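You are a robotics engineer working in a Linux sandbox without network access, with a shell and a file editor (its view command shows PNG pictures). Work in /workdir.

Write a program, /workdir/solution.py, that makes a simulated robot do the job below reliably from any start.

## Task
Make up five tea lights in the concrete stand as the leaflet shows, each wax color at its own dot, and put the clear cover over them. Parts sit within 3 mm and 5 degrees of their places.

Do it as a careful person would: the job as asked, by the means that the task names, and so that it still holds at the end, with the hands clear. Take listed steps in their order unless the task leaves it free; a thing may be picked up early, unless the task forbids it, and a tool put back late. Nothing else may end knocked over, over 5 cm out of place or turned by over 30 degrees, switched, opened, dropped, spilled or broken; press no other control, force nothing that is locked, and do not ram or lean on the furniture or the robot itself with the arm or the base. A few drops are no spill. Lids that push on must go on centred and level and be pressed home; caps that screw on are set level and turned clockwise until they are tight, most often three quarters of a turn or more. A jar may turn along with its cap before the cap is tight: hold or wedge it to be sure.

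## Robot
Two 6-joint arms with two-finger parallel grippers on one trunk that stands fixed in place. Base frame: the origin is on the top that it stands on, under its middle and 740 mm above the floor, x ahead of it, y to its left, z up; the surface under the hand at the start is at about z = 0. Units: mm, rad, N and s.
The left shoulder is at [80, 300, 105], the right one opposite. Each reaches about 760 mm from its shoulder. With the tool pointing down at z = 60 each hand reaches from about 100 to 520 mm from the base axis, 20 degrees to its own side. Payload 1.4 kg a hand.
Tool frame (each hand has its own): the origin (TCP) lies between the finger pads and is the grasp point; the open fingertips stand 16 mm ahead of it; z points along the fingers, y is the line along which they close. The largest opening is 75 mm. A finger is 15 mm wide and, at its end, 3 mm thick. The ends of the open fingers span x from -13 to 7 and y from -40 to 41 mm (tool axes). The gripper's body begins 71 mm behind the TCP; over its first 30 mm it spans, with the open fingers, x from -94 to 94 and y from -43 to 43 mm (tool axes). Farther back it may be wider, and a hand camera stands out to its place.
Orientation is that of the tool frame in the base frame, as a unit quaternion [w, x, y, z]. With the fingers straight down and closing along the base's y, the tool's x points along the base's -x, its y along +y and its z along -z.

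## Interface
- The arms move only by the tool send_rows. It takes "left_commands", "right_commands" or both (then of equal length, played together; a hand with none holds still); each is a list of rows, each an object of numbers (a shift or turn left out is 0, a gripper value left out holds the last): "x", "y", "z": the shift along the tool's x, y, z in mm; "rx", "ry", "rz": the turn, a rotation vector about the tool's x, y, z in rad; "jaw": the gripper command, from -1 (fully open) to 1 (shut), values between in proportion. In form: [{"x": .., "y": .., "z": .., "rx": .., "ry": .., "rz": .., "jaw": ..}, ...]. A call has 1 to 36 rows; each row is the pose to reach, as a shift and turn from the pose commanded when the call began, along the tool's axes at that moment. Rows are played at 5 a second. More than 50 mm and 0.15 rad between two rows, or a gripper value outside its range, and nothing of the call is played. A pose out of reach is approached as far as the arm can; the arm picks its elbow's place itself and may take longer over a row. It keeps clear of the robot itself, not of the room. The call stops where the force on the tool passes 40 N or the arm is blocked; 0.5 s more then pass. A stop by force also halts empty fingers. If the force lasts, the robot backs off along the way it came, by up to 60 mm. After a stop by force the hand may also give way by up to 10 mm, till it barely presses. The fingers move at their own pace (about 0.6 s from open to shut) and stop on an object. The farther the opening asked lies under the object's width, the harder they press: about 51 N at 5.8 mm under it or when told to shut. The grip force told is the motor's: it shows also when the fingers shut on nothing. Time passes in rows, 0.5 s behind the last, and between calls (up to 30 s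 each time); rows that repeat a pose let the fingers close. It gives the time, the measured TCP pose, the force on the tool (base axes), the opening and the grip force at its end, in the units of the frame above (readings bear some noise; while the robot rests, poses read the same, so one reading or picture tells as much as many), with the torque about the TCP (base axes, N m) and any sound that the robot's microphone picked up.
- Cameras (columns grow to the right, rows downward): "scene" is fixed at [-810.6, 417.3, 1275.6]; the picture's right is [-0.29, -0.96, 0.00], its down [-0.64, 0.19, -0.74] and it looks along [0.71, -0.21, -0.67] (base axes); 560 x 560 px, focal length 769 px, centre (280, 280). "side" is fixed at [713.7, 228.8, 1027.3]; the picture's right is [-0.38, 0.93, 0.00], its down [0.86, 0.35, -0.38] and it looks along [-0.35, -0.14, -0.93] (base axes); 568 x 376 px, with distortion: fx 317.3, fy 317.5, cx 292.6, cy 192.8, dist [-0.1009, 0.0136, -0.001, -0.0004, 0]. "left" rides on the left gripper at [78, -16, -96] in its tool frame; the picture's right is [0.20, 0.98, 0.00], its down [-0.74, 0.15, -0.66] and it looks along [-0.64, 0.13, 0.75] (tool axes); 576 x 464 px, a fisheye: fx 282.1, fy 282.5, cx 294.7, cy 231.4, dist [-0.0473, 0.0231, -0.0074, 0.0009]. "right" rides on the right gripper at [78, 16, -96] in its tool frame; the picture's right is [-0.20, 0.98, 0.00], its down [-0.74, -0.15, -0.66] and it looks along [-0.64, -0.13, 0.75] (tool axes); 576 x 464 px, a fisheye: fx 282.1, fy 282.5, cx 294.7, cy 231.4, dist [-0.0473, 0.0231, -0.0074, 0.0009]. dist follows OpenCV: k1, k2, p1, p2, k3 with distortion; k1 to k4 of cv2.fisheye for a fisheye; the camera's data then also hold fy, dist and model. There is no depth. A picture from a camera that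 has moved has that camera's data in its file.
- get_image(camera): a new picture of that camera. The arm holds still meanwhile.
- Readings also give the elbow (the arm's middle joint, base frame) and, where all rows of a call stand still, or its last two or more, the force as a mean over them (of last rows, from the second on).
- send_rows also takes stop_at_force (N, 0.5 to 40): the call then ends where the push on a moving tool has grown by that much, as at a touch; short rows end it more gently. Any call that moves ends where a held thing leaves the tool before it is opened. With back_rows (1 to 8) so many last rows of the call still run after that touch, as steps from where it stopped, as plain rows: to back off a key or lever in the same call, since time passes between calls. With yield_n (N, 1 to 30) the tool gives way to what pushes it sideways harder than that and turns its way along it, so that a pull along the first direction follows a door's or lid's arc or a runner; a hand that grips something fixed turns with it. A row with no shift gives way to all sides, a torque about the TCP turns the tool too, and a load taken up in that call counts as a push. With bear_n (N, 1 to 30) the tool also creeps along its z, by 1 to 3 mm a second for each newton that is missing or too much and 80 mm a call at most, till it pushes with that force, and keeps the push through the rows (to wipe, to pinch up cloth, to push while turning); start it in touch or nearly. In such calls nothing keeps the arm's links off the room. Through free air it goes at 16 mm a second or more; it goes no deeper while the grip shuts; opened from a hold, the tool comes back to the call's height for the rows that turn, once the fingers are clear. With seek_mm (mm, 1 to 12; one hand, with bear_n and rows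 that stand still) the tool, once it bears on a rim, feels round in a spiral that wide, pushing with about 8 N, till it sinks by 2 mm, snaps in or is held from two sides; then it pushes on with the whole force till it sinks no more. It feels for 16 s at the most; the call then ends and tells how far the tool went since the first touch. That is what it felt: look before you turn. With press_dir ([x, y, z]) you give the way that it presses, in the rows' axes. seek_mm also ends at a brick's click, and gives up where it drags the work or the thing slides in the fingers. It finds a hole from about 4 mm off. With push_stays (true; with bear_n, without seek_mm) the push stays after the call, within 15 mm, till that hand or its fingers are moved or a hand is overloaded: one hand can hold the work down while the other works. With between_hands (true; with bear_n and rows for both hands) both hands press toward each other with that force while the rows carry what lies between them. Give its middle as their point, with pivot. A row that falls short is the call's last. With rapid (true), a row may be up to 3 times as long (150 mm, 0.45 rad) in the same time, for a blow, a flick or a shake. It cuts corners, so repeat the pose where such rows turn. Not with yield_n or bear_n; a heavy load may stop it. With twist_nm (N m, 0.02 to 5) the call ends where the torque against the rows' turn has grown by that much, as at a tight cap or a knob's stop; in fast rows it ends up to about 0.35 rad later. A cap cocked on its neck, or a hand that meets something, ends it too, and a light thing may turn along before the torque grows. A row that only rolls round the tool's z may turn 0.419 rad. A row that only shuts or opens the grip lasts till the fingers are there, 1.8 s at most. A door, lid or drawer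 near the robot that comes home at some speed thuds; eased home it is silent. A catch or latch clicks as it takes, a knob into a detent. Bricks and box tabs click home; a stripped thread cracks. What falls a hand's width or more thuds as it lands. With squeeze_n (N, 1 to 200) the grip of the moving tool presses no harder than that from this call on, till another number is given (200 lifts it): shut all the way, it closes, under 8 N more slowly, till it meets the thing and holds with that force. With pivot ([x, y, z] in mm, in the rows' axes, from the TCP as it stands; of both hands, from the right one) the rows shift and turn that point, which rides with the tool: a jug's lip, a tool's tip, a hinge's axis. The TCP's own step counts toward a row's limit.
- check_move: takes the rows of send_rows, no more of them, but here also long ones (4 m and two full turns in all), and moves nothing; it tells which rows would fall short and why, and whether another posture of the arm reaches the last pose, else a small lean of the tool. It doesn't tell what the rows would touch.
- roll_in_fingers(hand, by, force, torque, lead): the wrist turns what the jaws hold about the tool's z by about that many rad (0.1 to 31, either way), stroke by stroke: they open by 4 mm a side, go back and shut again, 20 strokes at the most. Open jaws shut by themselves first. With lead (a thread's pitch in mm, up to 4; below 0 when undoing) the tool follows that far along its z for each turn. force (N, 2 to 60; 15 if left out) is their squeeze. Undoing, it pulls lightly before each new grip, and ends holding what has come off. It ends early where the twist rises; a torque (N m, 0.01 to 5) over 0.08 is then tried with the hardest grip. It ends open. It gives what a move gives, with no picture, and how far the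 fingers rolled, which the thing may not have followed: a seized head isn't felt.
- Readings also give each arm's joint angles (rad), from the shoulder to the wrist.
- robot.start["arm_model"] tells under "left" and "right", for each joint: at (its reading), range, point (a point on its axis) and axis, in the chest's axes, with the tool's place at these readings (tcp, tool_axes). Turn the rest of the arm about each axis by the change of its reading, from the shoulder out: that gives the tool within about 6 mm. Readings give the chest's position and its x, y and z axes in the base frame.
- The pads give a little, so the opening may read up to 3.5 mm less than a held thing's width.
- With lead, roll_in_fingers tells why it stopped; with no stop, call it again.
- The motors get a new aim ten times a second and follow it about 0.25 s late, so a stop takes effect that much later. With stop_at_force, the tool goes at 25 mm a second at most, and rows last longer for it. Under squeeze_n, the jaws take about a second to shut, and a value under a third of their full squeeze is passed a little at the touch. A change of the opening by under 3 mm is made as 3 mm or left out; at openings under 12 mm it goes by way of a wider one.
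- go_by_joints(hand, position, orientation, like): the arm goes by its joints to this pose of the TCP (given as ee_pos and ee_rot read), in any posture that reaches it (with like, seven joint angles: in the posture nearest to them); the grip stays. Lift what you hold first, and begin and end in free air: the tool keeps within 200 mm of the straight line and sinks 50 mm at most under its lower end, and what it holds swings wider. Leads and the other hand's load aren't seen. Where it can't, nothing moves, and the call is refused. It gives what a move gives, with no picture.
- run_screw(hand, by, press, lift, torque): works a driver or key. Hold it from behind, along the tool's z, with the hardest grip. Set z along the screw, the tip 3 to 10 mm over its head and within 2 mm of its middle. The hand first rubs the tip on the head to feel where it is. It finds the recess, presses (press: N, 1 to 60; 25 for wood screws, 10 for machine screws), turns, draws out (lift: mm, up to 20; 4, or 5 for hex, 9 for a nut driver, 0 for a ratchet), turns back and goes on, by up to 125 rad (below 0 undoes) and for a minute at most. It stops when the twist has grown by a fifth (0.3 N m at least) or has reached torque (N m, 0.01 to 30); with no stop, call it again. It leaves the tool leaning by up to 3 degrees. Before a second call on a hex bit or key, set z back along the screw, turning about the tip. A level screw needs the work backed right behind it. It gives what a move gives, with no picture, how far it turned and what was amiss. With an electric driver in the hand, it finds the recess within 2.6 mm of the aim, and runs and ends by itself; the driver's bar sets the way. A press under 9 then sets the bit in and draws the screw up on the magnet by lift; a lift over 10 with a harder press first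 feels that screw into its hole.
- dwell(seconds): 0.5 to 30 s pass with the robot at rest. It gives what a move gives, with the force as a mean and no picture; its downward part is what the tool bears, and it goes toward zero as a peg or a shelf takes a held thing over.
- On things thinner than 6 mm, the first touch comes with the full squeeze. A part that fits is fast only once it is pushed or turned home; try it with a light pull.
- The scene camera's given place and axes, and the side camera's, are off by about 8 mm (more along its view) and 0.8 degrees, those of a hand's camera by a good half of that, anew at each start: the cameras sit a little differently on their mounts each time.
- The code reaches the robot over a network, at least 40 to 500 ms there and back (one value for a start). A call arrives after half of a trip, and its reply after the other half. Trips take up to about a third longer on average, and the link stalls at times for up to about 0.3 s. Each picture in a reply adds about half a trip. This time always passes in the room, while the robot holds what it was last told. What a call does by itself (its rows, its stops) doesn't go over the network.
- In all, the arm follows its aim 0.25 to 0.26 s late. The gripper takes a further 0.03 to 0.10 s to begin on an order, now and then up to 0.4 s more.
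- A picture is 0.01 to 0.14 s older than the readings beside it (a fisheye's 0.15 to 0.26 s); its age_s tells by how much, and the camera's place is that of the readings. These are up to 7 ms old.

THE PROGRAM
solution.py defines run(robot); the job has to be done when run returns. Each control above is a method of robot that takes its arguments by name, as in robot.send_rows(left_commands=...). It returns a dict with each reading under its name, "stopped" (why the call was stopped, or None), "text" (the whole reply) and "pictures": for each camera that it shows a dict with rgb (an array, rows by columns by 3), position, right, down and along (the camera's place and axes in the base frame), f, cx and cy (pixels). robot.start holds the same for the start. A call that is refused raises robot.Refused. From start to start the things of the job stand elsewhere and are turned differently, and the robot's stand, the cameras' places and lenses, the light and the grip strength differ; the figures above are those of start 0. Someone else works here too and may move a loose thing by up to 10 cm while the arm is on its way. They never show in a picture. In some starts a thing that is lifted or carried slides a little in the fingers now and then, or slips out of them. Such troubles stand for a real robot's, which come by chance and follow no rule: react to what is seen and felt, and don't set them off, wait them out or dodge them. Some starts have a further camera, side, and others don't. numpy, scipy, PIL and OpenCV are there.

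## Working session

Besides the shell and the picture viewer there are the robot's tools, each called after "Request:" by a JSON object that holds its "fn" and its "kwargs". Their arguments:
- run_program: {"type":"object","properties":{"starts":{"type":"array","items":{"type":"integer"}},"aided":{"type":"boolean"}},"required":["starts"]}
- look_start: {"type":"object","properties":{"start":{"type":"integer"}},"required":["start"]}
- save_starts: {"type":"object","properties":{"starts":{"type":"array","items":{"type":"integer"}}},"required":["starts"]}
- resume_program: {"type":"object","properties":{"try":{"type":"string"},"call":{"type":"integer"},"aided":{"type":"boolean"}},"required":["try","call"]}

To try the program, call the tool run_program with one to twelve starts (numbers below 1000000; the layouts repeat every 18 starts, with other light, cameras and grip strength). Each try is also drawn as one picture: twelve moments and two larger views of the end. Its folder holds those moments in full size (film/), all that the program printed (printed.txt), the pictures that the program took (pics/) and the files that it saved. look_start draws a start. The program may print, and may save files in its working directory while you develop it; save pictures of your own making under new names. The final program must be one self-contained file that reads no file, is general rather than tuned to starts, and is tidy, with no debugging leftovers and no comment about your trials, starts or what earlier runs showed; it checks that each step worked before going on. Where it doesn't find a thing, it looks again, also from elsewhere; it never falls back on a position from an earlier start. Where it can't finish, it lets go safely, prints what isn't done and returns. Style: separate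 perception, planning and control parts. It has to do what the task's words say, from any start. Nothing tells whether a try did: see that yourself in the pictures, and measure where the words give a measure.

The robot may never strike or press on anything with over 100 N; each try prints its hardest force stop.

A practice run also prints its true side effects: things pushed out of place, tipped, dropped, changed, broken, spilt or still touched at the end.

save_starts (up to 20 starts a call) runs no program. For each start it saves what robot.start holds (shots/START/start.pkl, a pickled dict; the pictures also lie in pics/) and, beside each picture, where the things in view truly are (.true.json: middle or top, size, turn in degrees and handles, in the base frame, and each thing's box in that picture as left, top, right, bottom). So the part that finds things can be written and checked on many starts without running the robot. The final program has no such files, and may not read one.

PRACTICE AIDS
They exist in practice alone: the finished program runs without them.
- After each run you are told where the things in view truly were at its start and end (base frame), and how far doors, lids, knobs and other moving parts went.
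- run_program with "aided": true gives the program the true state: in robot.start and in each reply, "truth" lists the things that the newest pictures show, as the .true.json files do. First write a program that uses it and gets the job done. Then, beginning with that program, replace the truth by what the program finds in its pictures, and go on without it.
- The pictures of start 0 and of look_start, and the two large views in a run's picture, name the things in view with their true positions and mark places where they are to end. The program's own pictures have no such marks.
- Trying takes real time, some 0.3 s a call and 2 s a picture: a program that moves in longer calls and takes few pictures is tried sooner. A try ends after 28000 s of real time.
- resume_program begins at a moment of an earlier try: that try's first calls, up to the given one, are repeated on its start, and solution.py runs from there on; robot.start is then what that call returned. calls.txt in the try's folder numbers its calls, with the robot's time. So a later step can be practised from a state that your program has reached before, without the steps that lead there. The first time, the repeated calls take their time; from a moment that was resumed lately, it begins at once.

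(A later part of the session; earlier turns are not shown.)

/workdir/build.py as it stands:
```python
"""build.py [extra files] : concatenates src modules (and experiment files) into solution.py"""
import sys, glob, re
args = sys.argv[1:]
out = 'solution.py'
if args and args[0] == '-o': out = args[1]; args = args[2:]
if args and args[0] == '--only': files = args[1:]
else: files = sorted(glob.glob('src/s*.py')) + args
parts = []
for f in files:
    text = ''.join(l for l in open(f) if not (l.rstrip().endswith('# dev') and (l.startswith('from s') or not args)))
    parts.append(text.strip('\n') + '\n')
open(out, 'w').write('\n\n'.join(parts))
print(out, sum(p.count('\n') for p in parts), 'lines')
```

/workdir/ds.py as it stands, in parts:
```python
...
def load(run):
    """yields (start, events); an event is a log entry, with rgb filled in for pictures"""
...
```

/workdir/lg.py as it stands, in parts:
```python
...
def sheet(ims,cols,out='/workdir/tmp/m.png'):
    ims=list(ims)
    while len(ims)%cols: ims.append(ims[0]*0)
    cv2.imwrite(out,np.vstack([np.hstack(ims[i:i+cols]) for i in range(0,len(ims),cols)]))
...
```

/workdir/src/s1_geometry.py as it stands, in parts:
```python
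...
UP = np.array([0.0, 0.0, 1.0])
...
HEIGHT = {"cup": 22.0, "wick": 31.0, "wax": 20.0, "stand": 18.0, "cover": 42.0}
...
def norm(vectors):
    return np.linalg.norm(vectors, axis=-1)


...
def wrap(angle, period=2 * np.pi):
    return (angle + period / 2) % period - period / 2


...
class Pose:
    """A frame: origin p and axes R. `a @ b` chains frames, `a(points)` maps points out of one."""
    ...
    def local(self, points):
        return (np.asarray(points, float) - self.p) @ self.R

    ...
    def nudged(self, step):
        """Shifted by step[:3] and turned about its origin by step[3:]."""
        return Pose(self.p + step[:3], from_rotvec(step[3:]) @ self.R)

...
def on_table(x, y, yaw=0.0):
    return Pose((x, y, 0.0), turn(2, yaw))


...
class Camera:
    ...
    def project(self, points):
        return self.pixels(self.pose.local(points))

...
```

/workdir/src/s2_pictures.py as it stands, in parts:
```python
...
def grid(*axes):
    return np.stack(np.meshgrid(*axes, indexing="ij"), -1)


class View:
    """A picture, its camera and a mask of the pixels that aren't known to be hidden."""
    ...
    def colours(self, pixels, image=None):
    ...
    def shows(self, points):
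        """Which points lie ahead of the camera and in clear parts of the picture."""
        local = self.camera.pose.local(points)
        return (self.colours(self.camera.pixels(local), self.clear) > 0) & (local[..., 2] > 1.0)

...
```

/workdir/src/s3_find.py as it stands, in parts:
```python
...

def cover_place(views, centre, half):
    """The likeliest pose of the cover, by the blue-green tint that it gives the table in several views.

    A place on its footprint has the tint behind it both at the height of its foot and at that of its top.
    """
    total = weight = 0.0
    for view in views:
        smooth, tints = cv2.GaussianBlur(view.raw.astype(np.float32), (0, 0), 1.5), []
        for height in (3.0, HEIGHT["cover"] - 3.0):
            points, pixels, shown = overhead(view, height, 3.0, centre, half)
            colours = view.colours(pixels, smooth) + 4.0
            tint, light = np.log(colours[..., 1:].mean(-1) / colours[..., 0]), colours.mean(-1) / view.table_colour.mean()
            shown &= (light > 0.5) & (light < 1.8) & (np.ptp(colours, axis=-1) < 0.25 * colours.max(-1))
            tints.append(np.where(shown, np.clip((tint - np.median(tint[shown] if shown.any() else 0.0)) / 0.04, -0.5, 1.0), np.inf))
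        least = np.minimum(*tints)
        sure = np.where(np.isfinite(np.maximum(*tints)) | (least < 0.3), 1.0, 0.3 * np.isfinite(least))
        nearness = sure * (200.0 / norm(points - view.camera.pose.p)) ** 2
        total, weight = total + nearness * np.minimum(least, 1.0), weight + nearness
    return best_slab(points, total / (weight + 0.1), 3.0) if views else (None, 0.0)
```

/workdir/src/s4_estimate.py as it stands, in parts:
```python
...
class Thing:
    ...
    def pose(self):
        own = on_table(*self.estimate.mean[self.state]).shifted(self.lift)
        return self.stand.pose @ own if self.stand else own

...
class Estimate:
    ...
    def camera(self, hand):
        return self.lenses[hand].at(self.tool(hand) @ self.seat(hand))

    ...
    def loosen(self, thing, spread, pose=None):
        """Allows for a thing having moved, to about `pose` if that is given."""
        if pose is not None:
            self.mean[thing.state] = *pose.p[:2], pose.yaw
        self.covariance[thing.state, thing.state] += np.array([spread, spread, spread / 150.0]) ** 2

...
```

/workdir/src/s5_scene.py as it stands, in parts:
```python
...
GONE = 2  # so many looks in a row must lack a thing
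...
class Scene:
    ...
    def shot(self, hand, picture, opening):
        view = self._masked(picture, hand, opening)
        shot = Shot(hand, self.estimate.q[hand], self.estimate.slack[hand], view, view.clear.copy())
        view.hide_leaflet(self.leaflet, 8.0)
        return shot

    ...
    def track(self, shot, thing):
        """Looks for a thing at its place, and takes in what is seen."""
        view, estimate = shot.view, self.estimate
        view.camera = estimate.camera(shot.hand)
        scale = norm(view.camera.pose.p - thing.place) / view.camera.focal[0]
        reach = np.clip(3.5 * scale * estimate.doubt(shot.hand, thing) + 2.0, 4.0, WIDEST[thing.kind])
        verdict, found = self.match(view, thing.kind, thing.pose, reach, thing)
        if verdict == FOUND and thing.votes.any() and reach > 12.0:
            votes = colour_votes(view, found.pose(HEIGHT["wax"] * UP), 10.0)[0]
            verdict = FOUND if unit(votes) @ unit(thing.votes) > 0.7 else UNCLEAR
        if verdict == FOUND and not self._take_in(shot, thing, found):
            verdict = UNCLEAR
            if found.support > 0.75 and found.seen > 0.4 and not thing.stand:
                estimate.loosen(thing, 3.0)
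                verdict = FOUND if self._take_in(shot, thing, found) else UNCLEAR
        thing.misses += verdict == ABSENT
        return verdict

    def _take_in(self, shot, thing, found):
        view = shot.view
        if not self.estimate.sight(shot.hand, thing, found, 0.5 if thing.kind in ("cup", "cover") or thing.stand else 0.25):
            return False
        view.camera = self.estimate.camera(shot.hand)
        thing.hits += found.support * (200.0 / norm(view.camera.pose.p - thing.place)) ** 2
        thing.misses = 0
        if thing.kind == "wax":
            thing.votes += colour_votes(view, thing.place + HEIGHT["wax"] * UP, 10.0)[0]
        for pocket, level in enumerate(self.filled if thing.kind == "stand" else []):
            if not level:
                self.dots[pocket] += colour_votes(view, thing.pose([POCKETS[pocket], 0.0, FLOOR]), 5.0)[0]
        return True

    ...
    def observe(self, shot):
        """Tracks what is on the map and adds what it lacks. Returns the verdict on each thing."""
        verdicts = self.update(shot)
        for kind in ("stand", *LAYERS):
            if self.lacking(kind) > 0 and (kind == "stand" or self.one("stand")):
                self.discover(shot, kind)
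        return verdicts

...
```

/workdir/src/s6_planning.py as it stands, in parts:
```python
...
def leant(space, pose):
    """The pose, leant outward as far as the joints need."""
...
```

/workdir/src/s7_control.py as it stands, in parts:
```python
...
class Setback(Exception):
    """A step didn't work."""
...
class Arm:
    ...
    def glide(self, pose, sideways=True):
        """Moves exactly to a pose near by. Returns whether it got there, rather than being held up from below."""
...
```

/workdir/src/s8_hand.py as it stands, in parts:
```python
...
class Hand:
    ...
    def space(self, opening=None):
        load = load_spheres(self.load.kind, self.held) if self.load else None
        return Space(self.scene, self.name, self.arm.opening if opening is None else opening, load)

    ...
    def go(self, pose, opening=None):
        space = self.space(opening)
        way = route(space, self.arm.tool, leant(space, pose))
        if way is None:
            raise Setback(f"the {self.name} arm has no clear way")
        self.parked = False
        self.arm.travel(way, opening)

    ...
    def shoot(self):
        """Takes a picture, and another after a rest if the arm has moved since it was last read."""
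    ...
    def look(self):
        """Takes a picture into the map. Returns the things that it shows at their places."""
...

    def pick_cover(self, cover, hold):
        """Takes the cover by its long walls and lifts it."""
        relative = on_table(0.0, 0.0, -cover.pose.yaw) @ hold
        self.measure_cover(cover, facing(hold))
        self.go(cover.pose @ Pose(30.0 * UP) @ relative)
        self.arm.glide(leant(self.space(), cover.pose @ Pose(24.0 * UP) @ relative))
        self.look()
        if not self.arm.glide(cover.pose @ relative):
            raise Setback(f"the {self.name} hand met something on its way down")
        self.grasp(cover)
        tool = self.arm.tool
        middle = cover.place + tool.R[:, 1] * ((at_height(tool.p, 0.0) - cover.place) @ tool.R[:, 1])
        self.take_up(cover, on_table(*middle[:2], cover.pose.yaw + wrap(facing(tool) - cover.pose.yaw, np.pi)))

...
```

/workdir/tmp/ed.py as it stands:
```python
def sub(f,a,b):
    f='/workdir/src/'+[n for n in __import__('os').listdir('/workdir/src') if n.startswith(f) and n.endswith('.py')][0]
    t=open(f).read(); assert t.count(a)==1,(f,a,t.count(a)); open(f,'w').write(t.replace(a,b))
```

View /workdir/tmp/m.png

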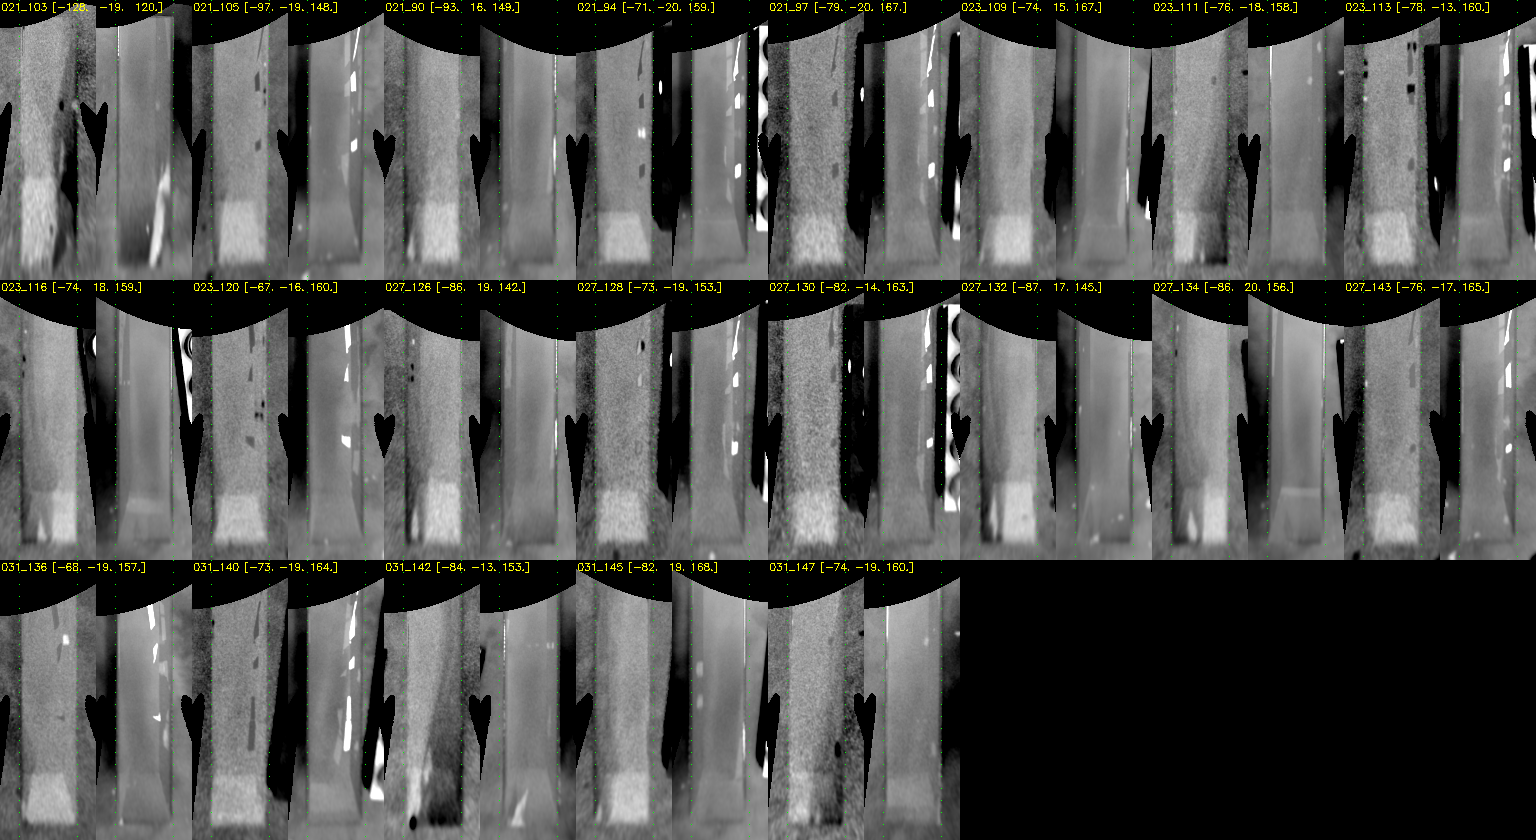

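```bash
cd /workdir/tmp && cat > cd5.py <<'E'
import sys; sys.path.insert(0,"/workdir")
from lg import *
V=pickle.load(open('cd1.pkl','rb')); A=[v for v in V if not v[2]]
def band(view,pose,wt=1.,wb=1.,half=26.7,detail=False):
    along,across=np.arange(-110.,111.,2.),np.arange(-45.,45.1,.5)
    smooth=cv2.GaussianBlur(view.rgb,(0,0),1.2)+4.
    layers=np.dstack([np.log(smooth[...,1:].mean(-1)/smooth[...,0])/.03*wt,np.log(smooth.mean(-1))/.1*wb])
    best=(-np.inf,)
    for yaw in np.arange(-.06,.061,.004):
        tried=pose.nudged(np.r_[0,0,0,0,0,yaw]); pts=tried(grid(along,across,[HEIGHT['cover']])[:,:,0])
        shown=cv2.erode(view.shows(pts).astype(np.uint8),np.ones((1,9),np.uint8))
        rise=gaussian_filter1d(view.colours(view.camera.project(pts),layers),2.,axis=1,order=1)*6.
        rise=np.clip(rise,-1.,1.).sum(-1)
        prof=(rise*shown).sum(0)/np.maximum(shown.sum(0),30.)
        k=int(round(half*4)); a,b=prof[:-k],-prof[k:]
        sc=a+b+np.minimum(a,b); i=sc.argmax()
        if sc[i]>best[0]: best=(sc[i],tried@Pose([0,across[i]+k/4,0]),a[i],b[i])
    return best
if __name__=='__main__':
  rng=np.random.default_rng(0)
  for wt,wb,half in((1,0,26.5),(0,1,26.5),(1,1,26),(1,1,26.5),(1,1,27),(1,1,27.5)):
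    R=[];F=[]
    for name,n,m,x,st,raw,clear,cam in A:
        v=View({'rgb':raw},cam); v.clear=clear; T=on_table(*x)
        s,p,a,b=band(v,T,wt,wb,half); R.append((s,T.local(p.p)[1],np.degrees(wrap(p.yaw-T.yaw,np.pi)),min(a,b)))
        F+=[band(v,T@Pose([0,d,0]),wt,wb,half)[0] for d in(-30,30)]
    R=np.array(R); print(wt,wb,half,'score',np.percentile(R[:,0],[0,10,50]).round(2),'min side',np.percentile(R[:,3],[0,10,50]).round(2),'|dy|',np.percentile(abs(R[:,1]),[50,90,100]).round(1),'|yaw|',np.percentile(abs(R[:,2]),[50,90,100]).round(1),'false',np.percentile(F,[50,90,100]).round(2))
E
python3 cd5.py
```

```text
1 0 26.5 score [1.34 1.82 2.19] min side [0.31 0.59 0.7 ] |dy| [1.  2.4 5. ] |yaw| [0.2 0.9 1.1] false [0.42 1.24 1.63]
0 1 26.5 score [1.46 1.8  2.41] min side [0.41 0.59 0.76] |dy| [1.5 4.5 5.5] |yaw| [0.5 0.9 2.3] false [0.76 1.14 1.61]
1 1 26 score [2.83 3.41 3.89] min side [0.86 0.92 1.18] |dy| [1. 3. 5.] |yaw| [0.5 1.1 1.8] false [0.71 1.94 2.26]
1 1 26.5 score [2.26 3.08 3.67] min side [0.73 0.87 1.12] |dy| [1.  3.4 5. ] |yaw| [0.5 0.9 1.8] false [0.66 1.87 2.45]
1 1 27 score [1.66 2.34 3.19] min side [0.4  0.56 0.97] |dy| [1.  3.4 5. ] |yaw| [0.5 1.1 2.5] false [0.69 1.86 2.76]
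1 1 27.5 score [1.63 1.84 2.87] min side [0.18 0.41 0.88] |dy| [ 1.7  3.9 15.5] |yaw| [1.1 1.8 3.4] false [0.71 1.89 3.09]
```

```bash
cd /workdir/tmp && cat > cd6.py <<'E'
from cd5 import *
ims=[]; R=[]
G=grid(np.arange(-140,140,1.),np.arange(-48,48,.5),[42.])[:,:,0]
for name,n,m,x,st,raw,clear,cam in A:
    v=View({'rgb':raw},cam); v.clear=clear; T=on_table(*x)
    if T.local(cam.pose.p)[0]>0: T=on_table(x[0],x[1],x[2]+np.pi)
    r=[band(v,T,1,1,h) for h in(25,25.5,26)]; s,p,a,b=r[1]; dy=T.local(p.p)[1]; R.append([q[0] for q in r]+[max(band(v,T@Pose([0,d,0]),1,1,25.5)[0] for d in (-30,30))])
    if abs(dy)>2.2 or abs(wrap(p.yaw-T.yaw))>.02:
        W=p(G.reshape(-1,3)); c=v.colours(cam.project(W)).reshape(*G.shape[:2],3)[...,::-1]; med=np.median(c.reshape(-1,3),0)
        im=np.clip((c/med-1)*330+120,0,255).astype(np.uint8).copy()
        for y in(38,154): im[::8,y]=(0,255,0)
        cv2.putText(im,f'{name} {dy:.1f} {np.degrees(wrap(p.yaw-T.yaw)):.1f}',(1,10),0,.4,(0,255,255)); ims.append(im)
print(np.percentile(R,[0,10,50,90,100],axis=0).round(2)); sheet(ims,7)
E
python3 cd6.py
```

```text
[[3.14 3.17 2.83 0.54]
 [3.35 3.42 3.41 0.65]
 [3.61 3.86 3.89 1.57]
 [4.09 4.46 4.77 2.1 ]
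 [4.77 5.24 5.5  2.35]]
```

View /workdir/tmp/m.png

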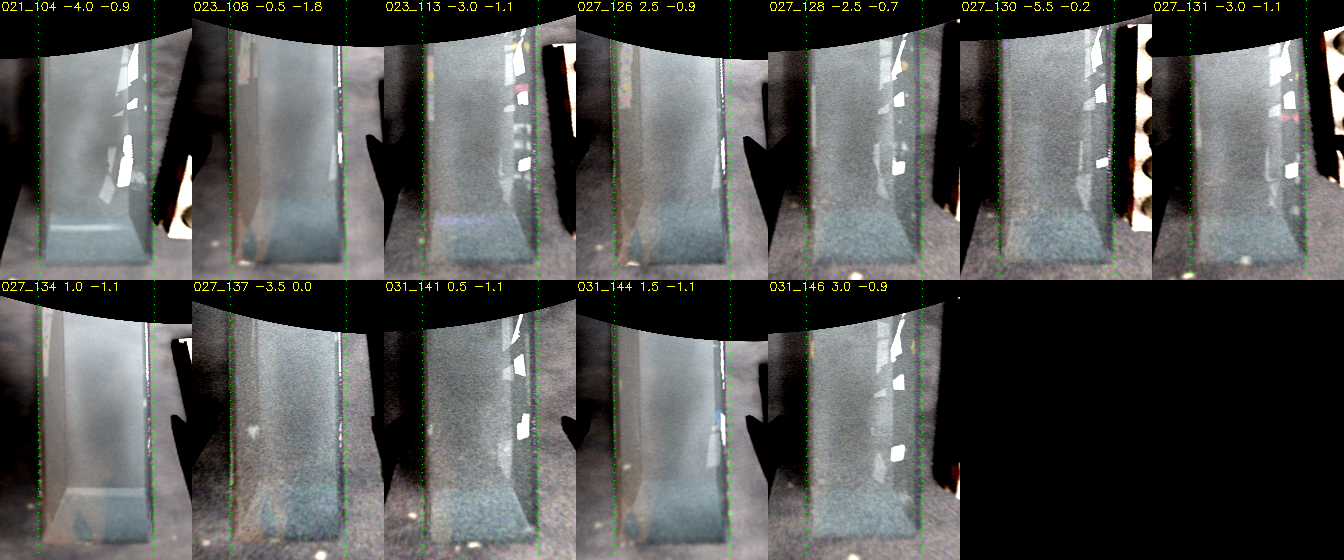

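```bash
cd /workdir/tmp && cat > cd7.py <<'E'
from cd5 import *
R=[]
for name,n,m,x,st,raw,clear,cam in A:
    v=View({'rgb':raw},cam); v.clear=clear; T=on_table(*x)
    if T.local(cam.pose.p)[0]>0: T=on_table(x[0],x[1],x[2]+np.pi)
    s,p,a,b=band(v,T,1,1,25.5)
    al=np.arange(60,190,1.); pts=p(grid(al,np.arange(-22,22.1,1.),[42.])[:,:,0]); sm=cv2.GaussianBlur(v.rgb,(0,0),1.2)+4
    t=v.colours(cam.project(pts),np.log(sm[...,1:].mean(-1)/sm[...,0])/.03); sh=cv2.erode(v.shows(pts).astype(np.uint8),np.ones((9,1),np.uint8))
    f=(np.clip(-gaussian_filter1d(t,2.,axis=0,order=1)*6,-1,2)*sh).sum(1)/np.maximum(sh.sum(1),15)
    R.append((al[f.argmax()],f.max(),f[np.abs(al-123)<6].max(),f[np.abs(al-123)>12].max()))
R=np.array(R); print(sorted(R[:,0])); print(np.percentile(R[:,1:],[0,10,50,90,100],axis=0).round(2))
E
python3 cd7.py
```

```text
[np.float64(113.0), np.float64(114.0), np.float64(115.0), np.float64(115.0), np.float64(116.0), np.float64(117.0), np.float64(118.0), np.float64(118.0), np.float64(118.0), np.float64(118.0), np.float64(118.0), np.float64(118.0), np.float64(119.0), np.float64(119.0), np.float64(120.0), np.float64(120.0), np.float64(120.0), np.float64(120.0), np.float64(120.0), np.float64(121.0), np.float64(121.0), np.float64(122.0), np.float64(122.0), np.float64(122.0), np.float64(122.0), np.float64(122.0), np.float64(122.0), np.float64(122.0), np.float64(123.0), np.float64(123.0), np.float64(123.0), np.float64(123.0), np.float64(123.0), np.float64(123.0), np.float64(123.0), np.float64(123.0), np.float64(123.0), np.float64(124.0), np.float64(124.0), np.float64(125.0), np.float64(126.0), np.float64(186.0)]
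[[0.51 0.2  0.11]
 [0.64 0.52 0.14]
 [0.97 0.97 0.21]
 [1.3  1.3  0.38]
 [1.38 1.38 0.84]]
```

```bash
cd /workdir/tmp && python3 - <<'E'
from ed import sub
sub('s3_fi','''def cover_place(views, centre, half):''','''def cover_top(view, pose):
    """The pose, shifted across and turned, at which the cover's top best shows from right above, and its score.

    The top is a band that is lighter and more blue-green than what lies beside it.
    """
    smooth = cv2.GaussianBlur(view.rgb, (0, 0), 1.2) + 4.0
    layers = np.dstack([tint_of(smooth) / 0.03, np.log(smooth.mean(-1)) / 0.1])
    across, width, choices = np.arange(-45.0, 45.1, 0.5), 102, []
    for yaw in np.arange(-0.06, 0.061, 0.004):
        tried = pose @ on_table(0.0, 0.0, yaw)
        points = tried(grid(np.arange(-110.0, 111.0, 2.0), across, [HEIGHT["cover"]])[:, :, 0])
        shown = cv2.erode(view.shows(points).astype(np.uint8), np.ones((1, 9), np.uint8))
        rises = 6.0 * gaussian_filter1d(view.colours(view.camera.project(points), layers), 2.0, axis=1, order=1)
        rise = (np.clip(rises, -1.0, 1.0).sum(-1) * shown).sum(0) / np.maximum(shown.sum(0), 30.0)
        scores = rise[:-width] - rise[width:] + np.minimum(rise[:-width], -rise[width:])
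        choices.append((tried @ on_table(0.0, across[scores.argmax() + width // 2]), scores.max()))
    return max(choices, key=lambda choice: choice[1])


def cover_place(views, centre, half):''')
sub('s3_fi','''def cover_top(view, pose):''','''def tint_of(colours):
    return np.log(colours[..., 1:].mean(-1) / colours[..., 0])


def cover_top(view, pose):''')
sub('s3_fi','''np.log(colours[..., 1:].mean(-1) / colours[..., 0]), colours.mean(-1) / view''','''tint_of(colours), colours.mean(-1) / view''')
sub('s5_sc','''found.seen > 0.4 and not thing.stand:''','''found.seen > 0.4 and not (thing.stand or thing.faint):''')
sub('s5_sc','''    def _take_in(self, shot, thing, found):''','''    def track_top(self, shot, cover):
        """Corrects the cover's place by a shot from right above it. Returns whether that shows it."""
        self.observe(shot)
        pose, score = cover_top(shot.view, cover.pose)
        print(f"top {score:.1f} {norm(pose.p - cover.place):.1f}")  # dev
        if score > 2.6:
            self.estimate.loosen(cover, 0.0, pose)
        return score > 2.6

    def _take_in(self, shot, thing, found):''')
sub('s8_ha','''    def pick_cover(self, cover, hold):''','''    def centre_over(self, cover, above):
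        """Brings the open fingers to a pose, given in the cover's frame, over the very middle of its top."""
        self.go(cover.pose @ Pose(6.0 * UP) @ above)
        for _ in range(3):
            self.arm.glide(leant(self.space(), cover.pose @ above))
            expected = cover.place
            if self.scene.track_top(self.shoot(), cover) and norm(cover.place - expected) < 2.5:
                return
        if len(cover.tried) <= 2:
            cover.misses = GONE
            raise Setback("the cover isn't seen where it was")

    def pick_cover(self, cover, hold):''')
sub('s8_ha','''        self.go(cover.pose @ Pose(30.0 * UP) @ relative)
        self.arm.glide(leant(self.space(), cover.pose @ Pose(24.0 * UP) @ relative))
        self.look()
''','''        self.centre_over(cover, Pose(24.0 * UP) @ relative)
''')
E
grep -n "def on_table" -A4 ../src/s1_geometry.py; cat > cd8.py <<'E'
from cd5 import *
R=[]
for name,n,m,x,st,raw,clear,cam in A:
    v=View({'rgb':raw},cam); v.clear=clear; T=on_table(*x); s,p,a,b=band(v,T,1,1,25.5); q,s2=cover_top(v,T@on_table(0,7.,.02)); R.append((s2,norm(q.p-p.p),np.degrees(wrap(q.yaw-p.yaw))))
print(np.percentile(R,[0,50,100],axis=0).round(2))
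E
python3 cd8.py; cd .. && python3 build.py exp/dev.py && rm -rf bak/c15_pre && cp -r src bak/c15
```

```text
142:def on_table(x, y, yaw=0.0):
143-    return Pose((x, y, 0.0), turn(2, yaw))
144-
145-
146-def tool_axes(yaw, pitch=0.0):
[[3.17 0.   0.  ]
 [3.86 0.06 0.  ]
 [5.24 0.22 0.23]]
solution.py 2533 lines
```

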